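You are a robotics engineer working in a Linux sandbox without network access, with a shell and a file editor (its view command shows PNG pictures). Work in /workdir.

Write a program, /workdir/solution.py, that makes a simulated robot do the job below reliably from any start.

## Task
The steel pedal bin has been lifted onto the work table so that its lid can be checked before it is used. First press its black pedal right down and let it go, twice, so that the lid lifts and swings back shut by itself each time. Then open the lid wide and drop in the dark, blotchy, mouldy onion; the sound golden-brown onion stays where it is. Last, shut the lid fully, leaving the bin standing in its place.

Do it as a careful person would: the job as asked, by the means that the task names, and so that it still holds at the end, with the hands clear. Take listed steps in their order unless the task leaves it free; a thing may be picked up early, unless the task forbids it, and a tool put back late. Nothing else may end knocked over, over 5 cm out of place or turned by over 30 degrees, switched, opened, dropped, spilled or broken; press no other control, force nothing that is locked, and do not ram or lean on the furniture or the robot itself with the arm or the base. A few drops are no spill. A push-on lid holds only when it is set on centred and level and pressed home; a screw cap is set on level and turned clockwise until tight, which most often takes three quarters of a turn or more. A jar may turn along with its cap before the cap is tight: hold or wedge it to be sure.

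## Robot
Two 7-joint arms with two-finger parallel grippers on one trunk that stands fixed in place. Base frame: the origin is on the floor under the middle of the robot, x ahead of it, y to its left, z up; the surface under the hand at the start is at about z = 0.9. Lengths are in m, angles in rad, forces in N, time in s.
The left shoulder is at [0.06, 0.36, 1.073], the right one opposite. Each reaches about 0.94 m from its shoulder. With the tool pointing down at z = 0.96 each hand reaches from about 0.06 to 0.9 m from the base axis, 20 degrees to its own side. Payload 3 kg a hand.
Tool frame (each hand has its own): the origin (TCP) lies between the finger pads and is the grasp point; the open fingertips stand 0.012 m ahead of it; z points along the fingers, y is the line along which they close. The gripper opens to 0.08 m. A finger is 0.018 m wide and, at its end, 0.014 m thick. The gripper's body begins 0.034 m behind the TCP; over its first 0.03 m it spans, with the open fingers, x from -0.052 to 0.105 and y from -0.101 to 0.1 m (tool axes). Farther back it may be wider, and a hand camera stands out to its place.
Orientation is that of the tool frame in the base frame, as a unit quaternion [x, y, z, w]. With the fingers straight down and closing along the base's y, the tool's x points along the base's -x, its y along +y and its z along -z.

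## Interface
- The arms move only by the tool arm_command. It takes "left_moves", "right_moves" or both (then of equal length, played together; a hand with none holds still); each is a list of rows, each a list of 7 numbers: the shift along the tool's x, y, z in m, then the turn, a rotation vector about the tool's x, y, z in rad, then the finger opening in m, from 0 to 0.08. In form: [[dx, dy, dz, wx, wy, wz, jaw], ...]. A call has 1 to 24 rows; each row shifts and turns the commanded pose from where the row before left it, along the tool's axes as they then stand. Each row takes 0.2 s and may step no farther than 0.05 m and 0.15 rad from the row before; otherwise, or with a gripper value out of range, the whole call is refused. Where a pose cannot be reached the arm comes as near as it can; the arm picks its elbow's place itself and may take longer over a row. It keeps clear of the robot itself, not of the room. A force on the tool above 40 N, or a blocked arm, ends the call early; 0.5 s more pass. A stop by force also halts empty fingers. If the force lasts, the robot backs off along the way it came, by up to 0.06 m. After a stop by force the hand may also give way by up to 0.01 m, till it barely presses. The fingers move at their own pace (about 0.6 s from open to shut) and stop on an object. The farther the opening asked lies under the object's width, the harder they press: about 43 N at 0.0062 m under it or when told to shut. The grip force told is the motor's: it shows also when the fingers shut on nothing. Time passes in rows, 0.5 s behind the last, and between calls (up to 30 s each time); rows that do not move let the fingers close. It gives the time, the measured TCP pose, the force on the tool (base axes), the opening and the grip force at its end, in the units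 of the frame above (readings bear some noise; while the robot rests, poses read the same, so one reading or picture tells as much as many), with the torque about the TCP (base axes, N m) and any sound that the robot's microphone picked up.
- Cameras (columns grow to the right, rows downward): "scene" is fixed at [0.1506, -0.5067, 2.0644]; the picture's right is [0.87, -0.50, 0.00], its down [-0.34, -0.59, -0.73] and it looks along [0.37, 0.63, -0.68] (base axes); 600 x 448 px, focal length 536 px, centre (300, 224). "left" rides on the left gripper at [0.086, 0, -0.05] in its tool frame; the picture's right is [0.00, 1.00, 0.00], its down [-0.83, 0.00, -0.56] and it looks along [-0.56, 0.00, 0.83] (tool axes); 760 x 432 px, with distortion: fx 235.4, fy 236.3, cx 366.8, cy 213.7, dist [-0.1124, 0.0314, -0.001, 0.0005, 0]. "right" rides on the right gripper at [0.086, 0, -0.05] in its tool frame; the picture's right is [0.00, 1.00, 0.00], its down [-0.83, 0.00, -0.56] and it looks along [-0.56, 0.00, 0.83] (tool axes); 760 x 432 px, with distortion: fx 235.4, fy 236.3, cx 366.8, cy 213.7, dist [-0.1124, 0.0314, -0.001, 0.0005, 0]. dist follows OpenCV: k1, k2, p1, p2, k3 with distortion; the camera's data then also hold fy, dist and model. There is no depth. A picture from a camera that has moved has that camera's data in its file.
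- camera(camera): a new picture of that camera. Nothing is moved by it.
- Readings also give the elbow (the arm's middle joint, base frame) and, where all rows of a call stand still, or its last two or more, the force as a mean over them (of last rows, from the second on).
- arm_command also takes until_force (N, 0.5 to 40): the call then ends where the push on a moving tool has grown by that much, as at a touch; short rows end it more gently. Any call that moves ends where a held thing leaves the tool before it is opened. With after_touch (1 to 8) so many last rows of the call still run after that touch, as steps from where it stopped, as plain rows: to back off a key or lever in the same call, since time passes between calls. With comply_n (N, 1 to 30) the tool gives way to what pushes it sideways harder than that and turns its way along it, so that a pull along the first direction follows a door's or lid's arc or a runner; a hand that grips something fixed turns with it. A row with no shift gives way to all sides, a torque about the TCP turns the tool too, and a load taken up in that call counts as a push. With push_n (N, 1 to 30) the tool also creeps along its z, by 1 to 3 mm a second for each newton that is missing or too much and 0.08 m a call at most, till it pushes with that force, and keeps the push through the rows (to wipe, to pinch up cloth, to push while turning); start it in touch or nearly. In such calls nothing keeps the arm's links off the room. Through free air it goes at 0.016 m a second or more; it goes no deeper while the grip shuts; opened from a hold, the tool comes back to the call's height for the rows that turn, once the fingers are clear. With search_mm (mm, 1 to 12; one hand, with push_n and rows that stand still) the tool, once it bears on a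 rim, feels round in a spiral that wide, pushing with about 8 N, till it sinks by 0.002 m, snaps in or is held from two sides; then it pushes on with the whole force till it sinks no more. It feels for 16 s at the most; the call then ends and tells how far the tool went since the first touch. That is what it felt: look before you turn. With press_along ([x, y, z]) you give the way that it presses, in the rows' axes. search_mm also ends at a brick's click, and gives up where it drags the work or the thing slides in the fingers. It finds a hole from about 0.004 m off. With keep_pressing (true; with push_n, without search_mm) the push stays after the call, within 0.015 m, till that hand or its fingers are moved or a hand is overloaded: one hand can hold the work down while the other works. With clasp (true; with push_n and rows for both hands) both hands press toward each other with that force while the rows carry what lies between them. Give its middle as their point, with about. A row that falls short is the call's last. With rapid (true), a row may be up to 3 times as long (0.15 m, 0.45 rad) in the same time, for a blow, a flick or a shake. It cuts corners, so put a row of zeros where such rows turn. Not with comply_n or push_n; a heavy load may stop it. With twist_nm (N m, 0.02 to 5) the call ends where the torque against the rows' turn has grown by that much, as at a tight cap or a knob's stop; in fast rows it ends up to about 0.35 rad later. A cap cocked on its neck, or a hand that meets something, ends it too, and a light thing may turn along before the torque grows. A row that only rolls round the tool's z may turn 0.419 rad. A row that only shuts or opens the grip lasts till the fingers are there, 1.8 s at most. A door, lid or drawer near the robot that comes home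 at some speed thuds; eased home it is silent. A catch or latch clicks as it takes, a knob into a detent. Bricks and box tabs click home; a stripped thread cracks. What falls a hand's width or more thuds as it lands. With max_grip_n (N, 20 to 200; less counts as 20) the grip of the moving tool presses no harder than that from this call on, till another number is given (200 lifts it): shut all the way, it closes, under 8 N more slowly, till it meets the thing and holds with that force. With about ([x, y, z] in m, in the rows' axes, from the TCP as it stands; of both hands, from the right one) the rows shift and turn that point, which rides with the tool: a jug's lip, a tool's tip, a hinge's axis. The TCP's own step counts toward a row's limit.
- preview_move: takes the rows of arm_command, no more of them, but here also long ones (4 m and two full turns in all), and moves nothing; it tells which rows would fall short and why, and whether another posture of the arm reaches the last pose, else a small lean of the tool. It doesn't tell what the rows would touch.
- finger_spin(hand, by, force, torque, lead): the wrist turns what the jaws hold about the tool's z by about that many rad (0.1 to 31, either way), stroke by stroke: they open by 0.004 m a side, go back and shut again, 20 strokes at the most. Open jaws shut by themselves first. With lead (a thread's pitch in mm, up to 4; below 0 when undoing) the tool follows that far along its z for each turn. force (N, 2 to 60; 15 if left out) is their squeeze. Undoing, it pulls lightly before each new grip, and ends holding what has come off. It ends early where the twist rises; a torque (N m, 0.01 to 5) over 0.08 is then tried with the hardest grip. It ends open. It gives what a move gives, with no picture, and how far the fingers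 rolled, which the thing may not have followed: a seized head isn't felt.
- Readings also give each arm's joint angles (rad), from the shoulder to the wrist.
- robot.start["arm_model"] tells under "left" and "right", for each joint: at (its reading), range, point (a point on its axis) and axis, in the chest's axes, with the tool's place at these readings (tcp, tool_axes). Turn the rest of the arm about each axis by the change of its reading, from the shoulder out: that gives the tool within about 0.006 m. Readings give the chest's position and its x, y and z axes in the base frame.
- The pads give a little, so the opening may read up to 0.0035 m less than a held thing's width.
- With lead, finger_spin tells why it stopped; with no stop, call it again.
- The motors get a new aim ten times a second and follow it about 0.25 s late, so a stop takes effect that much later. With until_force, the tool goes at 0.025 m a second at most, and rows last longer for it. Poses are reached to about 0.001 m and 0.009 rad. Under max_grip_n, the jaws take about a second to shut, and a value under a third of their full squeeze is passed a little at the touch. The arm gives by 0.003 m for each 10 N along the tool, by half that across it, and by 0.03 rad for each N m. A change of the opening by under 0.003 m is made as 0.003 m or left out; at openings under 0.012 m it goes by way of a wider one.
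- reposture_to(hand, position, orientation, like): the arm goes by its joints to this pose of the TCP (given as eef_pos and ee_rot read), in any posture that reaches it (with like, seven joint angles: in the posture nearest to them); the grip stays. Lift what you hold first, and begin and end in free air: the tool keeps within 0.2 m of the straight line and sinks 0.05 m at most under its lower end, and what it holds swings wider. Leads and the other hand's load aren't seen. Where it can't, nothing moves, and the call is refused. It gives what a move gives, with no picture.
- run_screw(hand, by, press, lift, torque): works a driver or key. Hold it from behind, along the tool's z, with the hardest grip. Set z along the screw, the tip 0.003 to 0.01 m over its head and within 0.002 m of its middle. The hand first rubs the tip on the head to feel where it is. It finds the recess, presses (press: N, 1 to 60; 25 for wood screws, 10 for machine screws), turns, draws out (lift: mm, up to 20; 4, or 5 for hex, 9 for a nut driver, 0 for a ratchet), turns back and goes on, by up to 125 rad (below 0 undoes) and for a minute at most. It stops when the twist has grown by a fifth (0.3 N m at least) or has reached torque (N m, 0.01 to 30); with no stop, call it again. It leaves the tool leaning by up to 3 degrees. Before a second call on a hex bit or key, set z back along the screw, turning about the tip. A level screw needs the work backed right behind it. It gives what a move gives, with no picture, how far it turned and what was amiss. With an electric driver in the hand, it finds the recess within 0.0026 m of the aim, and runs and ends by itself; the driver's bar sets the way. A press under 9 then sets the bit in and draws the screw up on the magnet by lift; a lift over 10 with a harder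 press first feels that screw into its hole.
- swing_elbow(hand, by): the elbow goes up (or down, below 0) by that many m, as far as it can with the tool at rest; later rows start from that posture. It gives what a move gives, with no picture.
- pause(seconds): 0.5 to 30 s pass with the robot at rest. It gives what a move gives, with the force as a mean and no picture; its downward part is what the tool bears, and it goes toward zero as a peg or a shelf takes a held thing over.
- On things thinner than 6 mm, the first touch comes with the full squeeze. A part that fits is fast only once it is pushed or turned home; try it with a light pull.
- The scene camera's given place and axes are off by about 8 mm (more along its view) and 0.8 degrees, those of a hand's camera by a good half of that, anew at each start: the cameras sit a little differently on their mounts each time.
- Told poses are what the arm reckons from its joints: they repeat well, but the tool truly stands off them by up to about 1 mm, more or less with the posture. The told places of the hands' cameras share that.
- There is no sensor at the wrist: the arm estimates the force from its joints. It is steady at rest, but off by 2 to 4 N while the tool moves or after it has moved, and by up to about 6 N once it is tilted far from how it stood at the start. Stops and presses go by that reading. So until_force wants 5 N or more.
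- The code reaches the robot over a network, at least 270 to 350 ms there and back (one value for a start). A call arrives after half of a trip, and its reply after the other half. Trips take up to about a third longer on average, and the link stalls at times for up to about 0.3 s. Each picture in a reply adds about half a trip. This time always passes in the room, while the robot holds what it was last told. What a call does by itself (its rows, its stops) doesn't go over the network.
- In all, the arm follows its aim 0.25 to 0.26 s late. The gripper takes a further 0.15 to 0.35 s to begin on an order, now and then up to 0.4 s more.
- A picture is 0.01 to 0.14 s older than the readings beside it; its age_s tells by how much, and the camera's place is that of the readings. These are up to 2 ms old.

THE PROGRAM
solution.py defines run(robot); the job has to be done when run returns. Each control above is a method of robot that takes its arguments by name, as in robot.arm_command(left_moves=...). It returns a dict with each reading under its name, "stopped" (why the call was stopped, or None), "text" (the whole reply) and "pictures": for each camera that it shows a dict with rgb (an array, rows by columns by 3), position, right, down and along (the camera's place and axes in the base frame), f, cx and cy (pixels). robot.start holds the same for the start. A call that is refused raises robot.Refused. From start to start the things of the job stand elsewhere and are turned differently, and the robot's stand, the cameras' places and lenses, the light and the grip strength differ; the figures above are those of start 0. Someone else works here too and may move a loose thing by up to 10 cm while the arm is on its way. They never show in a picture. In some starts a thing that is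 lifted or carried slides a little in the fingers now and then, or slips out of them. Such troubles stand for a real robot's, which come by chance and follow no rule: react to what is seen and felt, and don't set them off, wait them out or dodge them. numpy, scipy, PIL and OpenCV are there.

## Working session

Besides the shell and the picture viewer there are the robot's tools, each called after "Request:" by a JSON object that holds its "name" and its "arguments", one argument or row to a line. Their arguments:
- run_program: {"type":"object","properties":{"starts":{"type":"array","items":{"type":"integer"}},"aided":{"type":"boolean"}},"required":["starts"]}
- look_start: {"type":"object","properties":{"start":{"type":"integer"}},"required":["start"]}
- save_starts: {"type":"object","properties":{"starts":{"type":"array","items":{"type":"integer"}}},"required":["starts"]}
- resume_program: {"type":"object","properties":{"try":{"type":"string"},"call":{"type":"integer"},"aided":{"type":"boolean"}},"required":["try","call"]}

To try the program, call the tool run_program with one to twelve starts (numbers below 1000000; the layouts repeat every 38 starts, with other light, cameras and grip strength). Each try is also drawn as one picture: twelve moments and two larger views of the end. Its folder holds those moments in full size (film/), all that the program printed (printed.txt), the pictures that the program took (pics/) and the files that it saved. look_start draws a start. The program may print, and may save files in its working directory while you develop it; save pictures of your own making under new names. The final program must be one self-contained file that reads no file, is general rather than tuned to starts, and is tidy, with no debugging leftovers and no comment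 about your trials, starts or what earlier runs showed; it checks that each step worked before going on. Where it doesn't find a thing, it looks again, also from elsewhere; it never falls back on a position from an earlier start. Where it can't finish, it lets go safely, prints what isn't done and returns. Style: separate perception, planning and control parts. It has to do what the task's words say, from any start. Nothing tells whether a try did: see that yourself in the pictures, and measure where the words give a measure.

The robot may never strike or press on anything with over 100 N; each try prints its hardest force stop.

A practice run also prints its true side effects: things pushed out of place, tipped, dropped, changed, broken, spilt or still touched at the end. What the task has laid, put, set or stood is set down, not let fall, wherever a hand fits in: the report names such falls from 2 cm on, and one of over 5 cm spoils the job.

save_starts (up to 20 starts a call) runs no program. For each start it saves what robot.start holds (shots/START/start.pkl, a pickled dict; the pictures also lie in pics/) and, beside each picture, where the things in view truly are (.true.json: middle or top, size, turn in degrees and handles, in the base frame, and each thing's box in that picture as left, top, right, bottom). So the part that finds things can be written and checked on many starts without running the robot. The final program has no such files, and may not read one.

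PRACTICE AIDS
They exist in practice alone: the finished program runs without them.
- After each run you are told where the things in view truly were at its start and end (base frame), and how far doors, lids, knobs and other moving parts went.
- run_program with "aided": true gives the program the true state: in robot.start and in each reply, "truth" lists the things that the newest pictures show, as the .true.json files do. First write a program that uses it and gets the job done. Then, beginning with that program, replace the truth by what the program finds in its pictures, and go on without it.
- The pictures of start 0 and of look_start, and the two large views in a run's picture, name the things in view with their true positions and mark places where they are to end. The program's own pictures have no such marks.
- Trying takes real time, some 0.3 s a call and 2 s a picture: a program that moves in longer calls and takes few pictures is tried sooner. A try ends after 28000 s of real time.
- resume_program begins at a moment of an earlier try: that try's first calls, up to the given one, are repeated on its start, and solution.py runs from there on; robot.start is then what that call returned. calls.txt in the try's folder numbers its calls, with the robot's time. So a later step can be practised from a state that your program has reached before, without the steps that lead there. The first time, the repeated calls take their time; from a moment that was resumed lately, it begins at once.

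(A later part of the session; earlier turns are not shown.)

Request:
{"name": "run_program", "arguments": {
  "starts": [500004,500005,500006,500007,500008,500009,500010,500011,500012,500013,500014,500015],
  "aided": false
}}

```text
start 500004: the program ran to its end; ended at 137 s after 68 calls; force stops 0; side effects: none; picture: runs/041_start500004/film.png
truly, at the start (base frame, m): pedal middle [0.45, 0.05, 0.939], turned to -0.0 degrees (shut 0.0, open 6.0); pedal bin lid middle [0.599, 0.05, 1.263], turned to -0.0 degrees (shut 0.0, open 94.0); mouldy onion middle [0.45, 0.3, 0.939], turned -90.0 degrees; pedal bin middle [0.6, 0.05, 1.072], turned -90.0 degrees; kitchen scale tare button middle [0.594, 0.425, 0.919], slid to -0.0 (shut 0.0, open 0.002); drinking glass middle [0.764, -0.378, 0.954], turned -90.0 degrees; onion middle [0.43, -0.25, 0.939], turned -90.0 degrees; kitchen scale middle [0.68, 0.48, 0.909], turned -90.0 degrees; tablespoon middle [0.69, 0.31, 0.909], turned -2.0 degrees; large glass mixing bowl middle [0.75, -0.2, 0.952], turned -90.0 degrees
truly, at the end (base frame, m): pedal middle [0.45, 0.05, 0.939], turned to -0.0 degrees (shut 0.0, open 6.0); pedal bin lid middle [0.599, 0.05, 1.263], turned to -0.0 degrees (shut 0.0, open 94.0); pedal bin middle [0.6, 0.05, 1.072], turned -90.0 degrees
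truly, parts that move: pedal turns from 0 (shut) to 6 (open) degrees: -0 at the start, -0 to 6.4 on the way, -0 at the end; pedal bin lid turns from 0 (shut) to 94 (open) degrees: -0 at the start, -0 to 94 on the way, -0 at the end; kitchen scale tare button slides from 0 (shut) to 2 (open) mm: -0 at the start, -0 to -0 on the way, -0 at the end
Done: the pedal was pressed twice, the mouldy onion is in the bin, the lid is shut.

start 500005: the program ran to its end; ended at 153 s after 68 calls; force stops 0; side effects: none; picture: runs/041_start500005/film.png
truly, at the start (base frame, m): pedal middle [0.6, -0.1, 0.939], turned to -0.0 degrees (shut 0.0, open 6.0); pedal bin lid middle [0.749, -0.1, 1.263], turned to -0.0 degrees (shut 0.0, open 94.0); mouldy onion middle [0.6, 0.15, 0.939], turned -90.0 degrees; pedal bin middle [0.75, -0.1, 1.072], turned -90.0 degrees; onion middle [0.58, -0.4, 0.939], turned -90.0 degrees; kitchen scale tare button middle [0.744, 0.275, 0.919], slid to -0.0 (shut 0.0, open 0.002)
truly, at the end (base frame, m): pedal middle [0.6, -0.1, 0.939], turned to -0.0 degrees (shut 0.0, open 6.0); pedal bin lid middle [0.749, -0.1, 1.263], turned to -0.0 degrees (shut 0.0, open 94.0); pedal bin middle [0.75, -0.1, 1.072], turned -90.0 degrees
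truly, parts that move: pedal turns from 0 (shut) to 6 (open) degrees: -0 at the start, -0 to 6.3 on the way, -0 at the end; pedal bin lid turns from 0 (shut) to 94 (open) degrees: -0 at the start, -0 to 91 on the way, -0 at the end; kitchen scale tare button slides from 0 (shut) to 2 (open) mm: -0 at the start, -0 to -0 on the way, -0 at the end
Done: the pedal was pressed twice, the mouldy onion is in the bin, the lid is shut.

start 500006: the program ran to its end; ended at 140 s after 68 calls; force stops 0; side effects: none; picture: runs/041_start500006/film.png
truly, at the start (base frame, m): pedal middle [0.5, -0.05, 0.939], turned to -0.0 degrees (shut 0.0, open 6.0); pedal bin lid middle [0.649, -0.05, 1.263], turned to -0.0 degrees (shut 0.0, open 94.0); mouldy onion middle [0.5, 0.2, 0.939], turned -90.0 degrees; pedal bin middle [0.65, -0.05, 1.072], turned -90.0 degrees; onion middle [0.48, -0.35, 0.939], turned -90.0 degrees; kitchen scale tare button middle [0.644, 0.325, 0.919], slid to -0.0 (shut 0.0, open 0.002); kitchen scale middle [0.73, 0.38, 0.909], turned -90.0 degrees; large glass mixing bowl middle [0.8, -0.3, 0.952], turned -90.0 degrees
truly, at the end (base frame, m): pedal middle [0.5, -0.05, 0.939], turned to -0.0 degrees (shut 0.0, open 6.0); pedal bin lid middle [0.649, -0.05, 1.263], turned to -0.0 degrees (shut 0.0, open 94.0); pedal bin middle [0.65, -0.05, 1.072], turned -90.0 degrees
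truly, parts that move: pedal turns from 0 (shut) to 6 (open) degrees: -0 at the start, -0 to 6.4 on the way, -0 at the end; pedal bin lid turns from 0 (shut) to 94 (open) degrees: -0 at the start, -0 to 91 on the way, -0 at the end; kitchen scale tare button slides from 0 (shut) to 2 (open) mm: -0 at the start, -0 to -0 on the way, -0 at the end
Done: the pedal was pressed twice, the mouldy onion is in the bin, the lid is shut.

start 500007: the program ran to its end; ended at 141 s after 68 calls; force stops 0; side effects: none; picture: runs/041_start500007/film.png
truly, at the start (base frame, m): pedal middle [0.4, -0.15, 0.939], turned to -0.0 degrees (shut 0.0, open 6.0); pedal bin lid middle [0.549, -0.15, 1.263], turned to -0.0 degrees (shut 0.0, open 94.0); mouldy onion middle [0.4, 0.1, 0.939], turned -90.0 degrees; pedal bin middle [0.55, -0.15, 1.072], turned -90.0 degrees; large glass mixing bowl middle [0.7, -0.4, 0.952], turned -90.0 degrees; kitchen scale middle [0.63, 0.28, 0.909], turned -90.0 degrees; kitchen scale tare button middle [0.544, 0.225, 0.919], slid to -0.0 (shut 0.0, open 0.002); onion middle [0.38, -0.45, 0.939], turned -90.0 degrees; drinking glass middle [0.714, -0.578, 0.954], turned -90.0 degrees
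truly, at the end (base frame, m): pedal middle [0.4, -0.15, 0.939], turned to -0.0 degrees (shut 0.0, open 6.0); pedal bin lid middle [0.549, -0.15, 1.263], turned to -0.0 degrees (shut 0.0, open 94.0); pedal bin middle [0.55, -0.15, 1.072], turned -90.0 degrees
truly, parts that move: pedal turns from 0 (shut) to 6 (open) degrees: -0 at the start, -0 to 6.4 on the way, -0 at the end; pedal bin lid turns from 0 (shut) to 94 (open) degrees: -0 at the start, -0 to 94 on the way, -0 at the end; kitchen scale tare button slides from 0 (shut) to 2 (open) mm: -0 at the start, -0 to -0 on the way, -0 at the end
Done: the pedal was pressed twice, the mouldy onion is in the bin, the lid is shut.

start 500008: the program ran to its end; ended at 145 s after 68 calls; force stops 0; side effects: none; picture: runs/041_start500008/film.png
truly, at the start (base frame, m): pedal middle [0.6, -0.1, 0.939], turned to -0.0 degrees (shut 0.0, open 6.0); pedal bin lid middle [0.749, -0.1, 1.263], turned to -0.0 degrees (shut 0.0, open 94.0); mouldy onion middle [0.6, 0.15, 0.939], turned -90.0 degrees; pedal bin middle [0.75, -0.1, 1.072], turned -90.0 degrees; onion middle [0.58, -0.4, 0.939], turned -90.0 degrees; kitchen scale tare button middle [0.744, 0.275, 0.919], slid to -0.0 (shut 0.0, open 0.002)
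truly, at the end (base frame, m): pedal middle [0.6, -0.1, 0.939], turned to -0.0 degrees (shut 0.0, open 6.0); pedal bin lid middle [0.749, -0.1, 1.263], turned to -0.0 degrees (shut 0.0, open 94.0); pedal bin middle [0.75, -0.1, 1.072], turned -90.0 degrees
truly, parts that move: pedal turns from 0 (shut) to 6 (open) degrees: -0 at the start, -0 to 6.3 on the way, -0 at the end; pedal bin lid turns from 0 (shut) to 94 (open) degrees: -0 at the start, -0 to 91.7 on the way, -0 at the end; kitchen scale tare button slides from 0 (shut) to 2 (open) mm: -0 at the start, -0 to -0 on the way, -0 at the end
Done: the pedal was pressed twice, the mouldy onion is in the bin, the lid is shut.

start 500009: the program ran to its end; ended at 139 s after 68 calls; force stops 0; side effects: none; picture: runs/041_start500009/film.png
truly, at the start (base frame, m): pedal middle [0.45, -0.05, 0.939], turned to -0.0 degrees (shut 0.0, open 6.0); pedal bin lid middle [0.599, -0.05, 1.263], turned to -0.0 degrees (shut 0.0, open 94.0); mouldy onion middle [0.45, 0.2, 0.939], turned -90.0 degrees; pedal bin middle [0.6, -0.05, 1.072], turned -90.0 degrees; kitchen scale tare button middle [0.594, 0.325, 0.919], slid to -0.0 (shut 0.0, open 0.002); onion middle [0.43, -0.35, 0.939], turned -90.0 degrees; large glass mixing bowl middle [0.75, -0.3, 0.952], turned -90.0 degrees; kitchen scale middle [0.68, 0.38, 0.909], turned -90.0 degrees; drinking glass middle [0.764, -0.478, 0.954], turned -90.0 degrees
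truly, at the end (base frame, m): pedal middle [0.45, -0.05, 0.939], turned to -0.0 degrees (shut 0.0, open 6.0); pedal bin lid middle [0.599, -0.05, 1.263], turned to -0.0 degrees (shut 0.0, open 94.0); pedal bin middle [0.6, -0.05, 1.072], turned -90.0 degrees
truly, parts that move: pedal turns from 0 (shut) to 6 (open) degrees: -0 at the start, -0 to 6.4 on the way, -0 at the end; pedal bin lid turns from 0 (shut) to 94 (open) degrees: -0 at the start, -0 to 94 on the way, -0 at the end; kitchen scale tare button slides from 0 (shut) to 2 (open) mm: -0 at the start, -0 to -0 on the way, -0 at the end
Done: the pedal was pressed twice, the mouldy onion is in the bin, the lid is shut.

start 500010: the program ran to its end; ended at 140 s after 68 calls; force stops 0; side effects: none; picture: runs/041_start500010/film.png
truly, at the start (base frame, m): pedal middle [0.45, -0.1, 0.939], turned to -0.0 degrees (shut 0.0, open 6.0); pedal bin lid middle [0.599, -0.1, 1.263], turned to -0.0 degrees (shut 0.0, open 94.0); mouldy onion middle [0.45, 0.15, 0.939], turned -90.0 degrees; pedal bin middle [0.6, -0.1, 1.072], turned -90.0 degrees; kitchen scale tare button middle [0.594, 0.275, 0.919], slid to -0.0 (shut 0.0, open 0.002); large glass mixing bowl middle [0.75, -0.35, 0.952], turned -90.0 degrees; onion middle [0.43, -0.4, 0.939], turned -90.0 degrees; kitchen scale middle [0.68, 0.33, 0.909], turned -90.0 degrees; drinking glass middle [0.764, -0.528, 0.954], turned -90.0 degrees
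truly, at the end (base frame, m): pedal middle [0.45, -0.1, 0.939], turned to -0.0 degrees (shut 0.0, open 6.0); pedal bin lid middle [0.599, -0.1, 1.263], turned to -0.0 degrees (shut 0.0, open 94.0); pedal bin middle [0.6, -0.1, 1.072], turned -90.0 degrees
truly, parts that move: pedal turns from 0 (shut) to 6 (open) degrees: -0 at the start, -0 to 6.4 on the way, -0 at the end; pedal bin lid turns from 0 (shut) to 94 (open) degrees: -0 at the start, -0 to 91.4 on the way, -0 at the end; kitchen scale tare button slides from 0 (shut) to 2 (open) mm: -0 at the start, -0 to -0 on the way, -0 at the end
Done: the pedal was pressed twice, the mouldy onion is in the bin, the lid is shut.

start 500011: the program ran to its end; ended at 133 s after 68 calls; force stops 0; side effects: none; picture: runs/041_start500011/film.png
truly, at the start (base frame, m): pedal middle [0.45, -0.1, 0.939], turned to -0.0 degrees (shut 0.0, open 6.0); pedal bin lid middle [0.599, -0.1, 1.263], turned to -0.0 degrees (shut 0.0, open 94.0); mouldy onion middle [0.45, 0.15, 0.939], turned -90.0 degrees; pedal bin middle [0.6, -0.1, 1.072], turned -90.0 degrees; kitchen scale tare button middle [0.594, 0.275, 0.919], slid to -0.0 (shut 0.0, open 0.002); large glass mixing bowl middle [0.75, -0.35, 0.952], turned -90.0 degrees; onion middle [0.43, -0.4, 0.939], turned -90.0 degrees; kitchen scale middle [0.68, 0.33, 0.909], turned -90.0 degrees; drinking glass middle [0.764, -0.528, 0.954], turned -90.0 degrees
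truly, at the end (base frame, m): pedal middle [0.45, -0.1, 0.939], turned to -0.0 degrees (shut 0.0, open 6.0); pedal bin lid middle [0.599, -0.1, 1.263], turned to -0.0 degrees (shut 0.0, open 94.0); pedal bin middle [0.6, -0.1, 1.072], turned -90.0 degrees
truly, parts that move: pedal turns from 0 (shut) to 6 (open) degrees: -0 at the start, -0 to 6.4 on the way, -0 at the end; pedal bin lid turns from 0 (shut) to 94 (open) degrees: -0 at the start, -0 to 91.5 on the way, -0 at the end; kitchen scale tare button slides from 0 (shut) to 2 (open) mm: -0 at the start, -0 to -0 on the way, -0 at the end
Done: the pedal was pressed twice, the mouldy onion is in the bin, the lid is shut.

start 500012: the program ran to its end; ended at 143 s after 68 calls; force stops 0; side effects: none; picture: runs/041_start500012/film.png
truly, at the start (base frame, m): pedal middle [0.5, 0.0, 0.939], turned to -0.0 degrees (shut 0.0, open 6.0); pedal bin lid middle [0.649, 0.0, 1.263], turned to -0.0 degrees (shut 0.0, open 94.0); mouldy onion middle [0.5, 0.25, 0.939], turned -90.0 degrees; pedal bin middle [0.65, 0.0, 1.072], turned -90.0 degrees; onion middle [0.48, -0.3, 0.939], turned -90.0 degrees; kitchen scale tare button middle [0.644, 0.375, 0.919], slid to -0.0 (shut 0.0, open 0.002); kitchen scale middle [0.73, 0.43, 0.909], turned -90.0 degrees; large glass mixing bowl middle [0.8, -0.25, 0.952], turned -90.0 degrees; drinking glass middle [0.814, -0.428, 0.954], turned -90.0 degrees
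truly, at the end (base frame, m): pedal middle [0.5, 0.0, 0.939], turned to -0.0 degrees (shut 0.0, open 6.0); pedal bin lid middle [0.649, 0.0, 1.263], turned to -0.0 degrees (shut 0.0, open 94.0); pedal bin middle [0.65, 0.0, 1.072], turned -90.0 degrees
truly, parts that move: pedal turns from 0 (shut) to 6 (open) degrees: -0 at the start, -0 to 6.4 on the way, -0 at the end; pedal bin lid turns from 0 (shut) to 94 (open) degrees: -0 at the start, -0 to 91.3 on the way, -0 at the end; kitchen scale tare button slides from 0 (shut) to 2 (open) mm: -0 at the start, -0 to -0 on the way, -0 at the end
Done: the pedal was pressed twice, the mouldy onion is in the bin, the lid is shut.

start 500013: the program ran to its end; ended at 147 s after 68 calls; force stops 0; side effects: none; picture: runs/041_start500013/film.png
truly, at the start (base frame, m): pedal middle [0.6, -0.15, 0.939], turned to -0.0 degrees (shut 0.0, open 6.0); pedal bin lid middle [0.749, -0.15, 1.263], turned to -0.0 degrees (shut 0.0, open 94.0); mouldy onion middle [0.6, 0.1, 0.939], turned -90.0 degrees; pedal bin middle [0.75, -0.15, 1.072], turned -90.0 degrees; onion middle [0.58, -0.45, 0.939], turned -90.0 degrees; kitchen scale tare button middle [0.744, 0.225, 0.919], slid to -0.0 (shut 0.0, open 0.002)
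truly, at the end (base frame, m): pedal middle [0.6, -0.15, 0.939], turned to -0.0 degrees (shut 0.0, open 6.0); pedal bin lid middle [0.749, -0.15, 1.263], turned to -0.0 degrees (shut 0.0, open 94.0); pedal bin middle [0.75, -0.15, 1.072], turned -90.0 degrees
truly, parts that move: pedal turns from 0 (shut) to 6 (open) degrees: -0 at the start, -0 to 6.4 on the way, -0 at the end; pedal bin lid turns from 0 (shut) to 94 (open) degrees: -0 at the start, -0 to 91.3 on the way, -0 at the end; kitchen scale tare button slides from 0 (shut) to 2 (open) mm: -0 at the start, -0 to -0 on the way, -0 at the end
Done: the pedal was pressed twice, the mouldy onion is in the bin, the lid is shut.

start 500014: the program ran to its end; ended at 135 s after 68 calls; force stops 0; side effects: none; picture: runs/041_start500014/film.png
truly, at the start (base frame, m): pedal middle [0.45, 0.0, 0.939], turned to -0.0 degrees (shut 0.0, open 6.0); pedal bin lid middle [0.599, 0.0, 1.263], turned to -0.0 degrees (shut 0.0, open 94.0); mouldy onion middle [0.45, 0.25, 0.939], turned -90.0 degrees; pedal bin middle [0.6, 0.0, 1.072], turned -90.0 degrees; kitchen scale tare button middle [0.594, 0.375, 0.919], slid to -0.0 (shut 0.0, open 0.002); onion middle [0.43, -0.3, 0.939], turned -90.0 degrees; large glass mixing bowl middle [0.75, -0.25, 0.952], turned -90.0 degrees; kitchen scale middle [0.68, 0.43, 0.909], turned -90.0 degrees; drinking glass middle [0.764, -0.428, 0.954], turned -90.0 degrees; tablespoon middle [0.69, 0.26, 0.909], turned -2.0 degrees
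truly, at the end (base frame, m): pedal middle [0.45, 0.0, 0.939], turned to -0.0 degrees (shut 0.0, open 6.0); pedal bin lid middle [0.599, 0.0, 1.263], turned to -0.0 degrees (shut 0.0, open 94.0); pedal bin middle [0.6, 0.0, 1.072], turned -90.0 degrees
truly, parts that move: pedal turns from 0 (shut) to 6 (open) degrees: -0 at the start, -0 to 6.4 on the way, -0 at the end; pedal bin lid turns from 0 (shut) to 94 (open) degrees: -0 at the start, -0 to 91.3 on the way, -0 at the end; kitchen scale tare button slides from 0 (shut) to 2 (open) mm: -0 at the start, -0 to -0 on the way, -0 at the end
Done: the pedal was pressed twice, the mouldy onion is in the bin, the lid is shut.

start 500015: the program ran to its end; ended at 137 s after 68 calls; force stops 0; side effects: none; picture: runs/041_start500015/film.png
truly, at the start (base frame, m): pedal middle [0.5, -0.15, 0.939], turned to -0.0 degrees (shut 0.0, open 6.0); pedal bin lid middle [0.649, -0.15, 1.263], turned to -0.0 degrees (shut 0.0, open 94.0); mouldy onion middle [0.5, 0.1, 0.939], turned -90.0 degrees; pedal bin middle [0.65, -0.15, 1.072], turned -90.0 degrees; onion middle [0.48, -0.45, 0.939], turned -90.0 degrees; kitchen scale tare button middle [0.644, 0.225, 0.919], slid to -0.0 (shut 0.0, open 0.002); large glass mixing bowl middle [0.8, -0.4, 0.952], turned -90.0 degrees; kitchen scale middle [0.73, 0.28, 0.909], turned -90.0 degrees
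truly, at the end (base frame, m): pedal middle [0.5, -0.15, 0.939], turned to -0.0 degrees (shut 0.0, open 6.0); pedal bin lid middle [0.649, -0.15, 1.263], turned to -0.0 degrees (shut 0.0, open 94.0); pedal bin middle [0.65, -0.15, 1.072], turned -90.0 degrees
truly, parts that move: pedal turns from 0 (shut) to 6 (open) degrees: -0 at the start, -0 to 6.4 on the way, -0 at the end; pedal bin lid turns from 0 (shut) to 94 (open) degrees: -0 at the start, -0 to 91.3 on the way, -0 at the end; kitchen scale tare button slides from 0 (shut) to 2 (open) mm: -0 at the start, -0 to -0 on the way, -0 at the end
Done: the pedal was pressed twice, the mouldy onion is in the bin, the lid is shut.
```

```bash
cd /workdir && cmp solution.py runs/041_start500015/solution.py && echo "solution.py is the tested file" && python3 - <<'EOF'
from PIL import Image, ImageDraw
import glob
W,H=300,225
m=Image.new('RGB',(4*W,3*H))
for i,s in enumerate(range(500004,500016)):
    im=Image.open(sorted(glob.glob(f'runs/041_start{s}/film/*.png'))[-1]).convert('RGB').resize((W,H))
    ImageDraw.Draw(im).text((4,4),str(s),fill=(255,0,0))
    m.paste(im,(i%4*W,i//4*H))
m.save('dev/ends_041.png')
EOF
```

```text
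solution.py is the tested file
```

View /workdir/dev/ends_041.png

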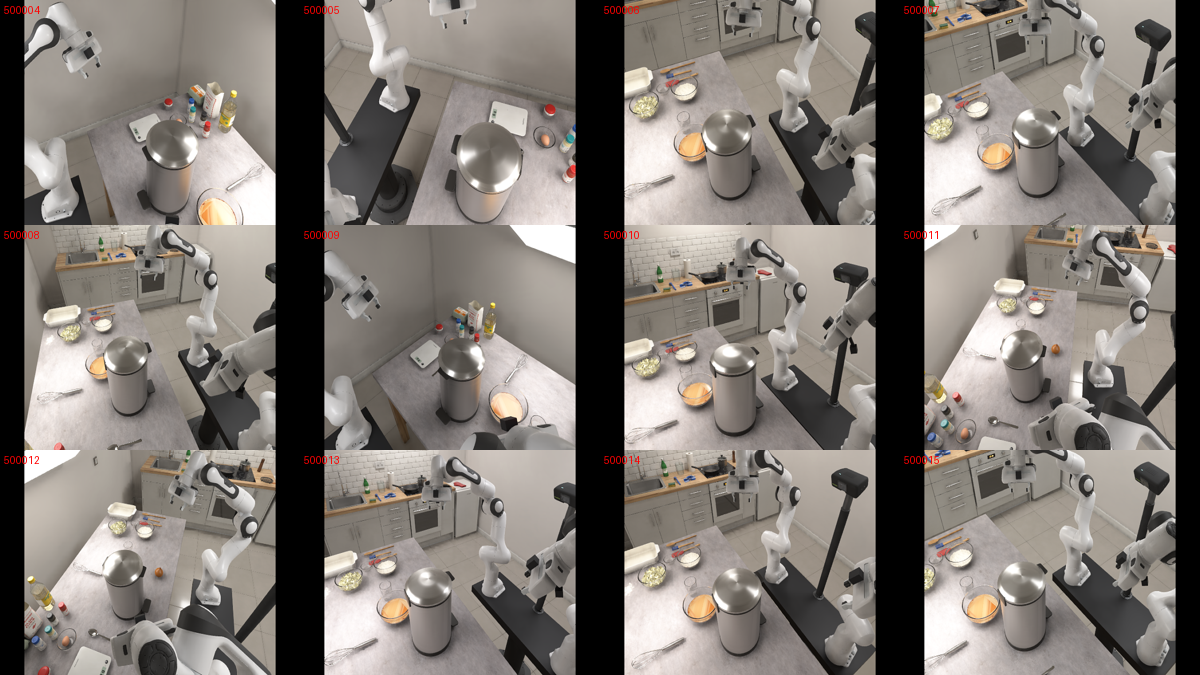

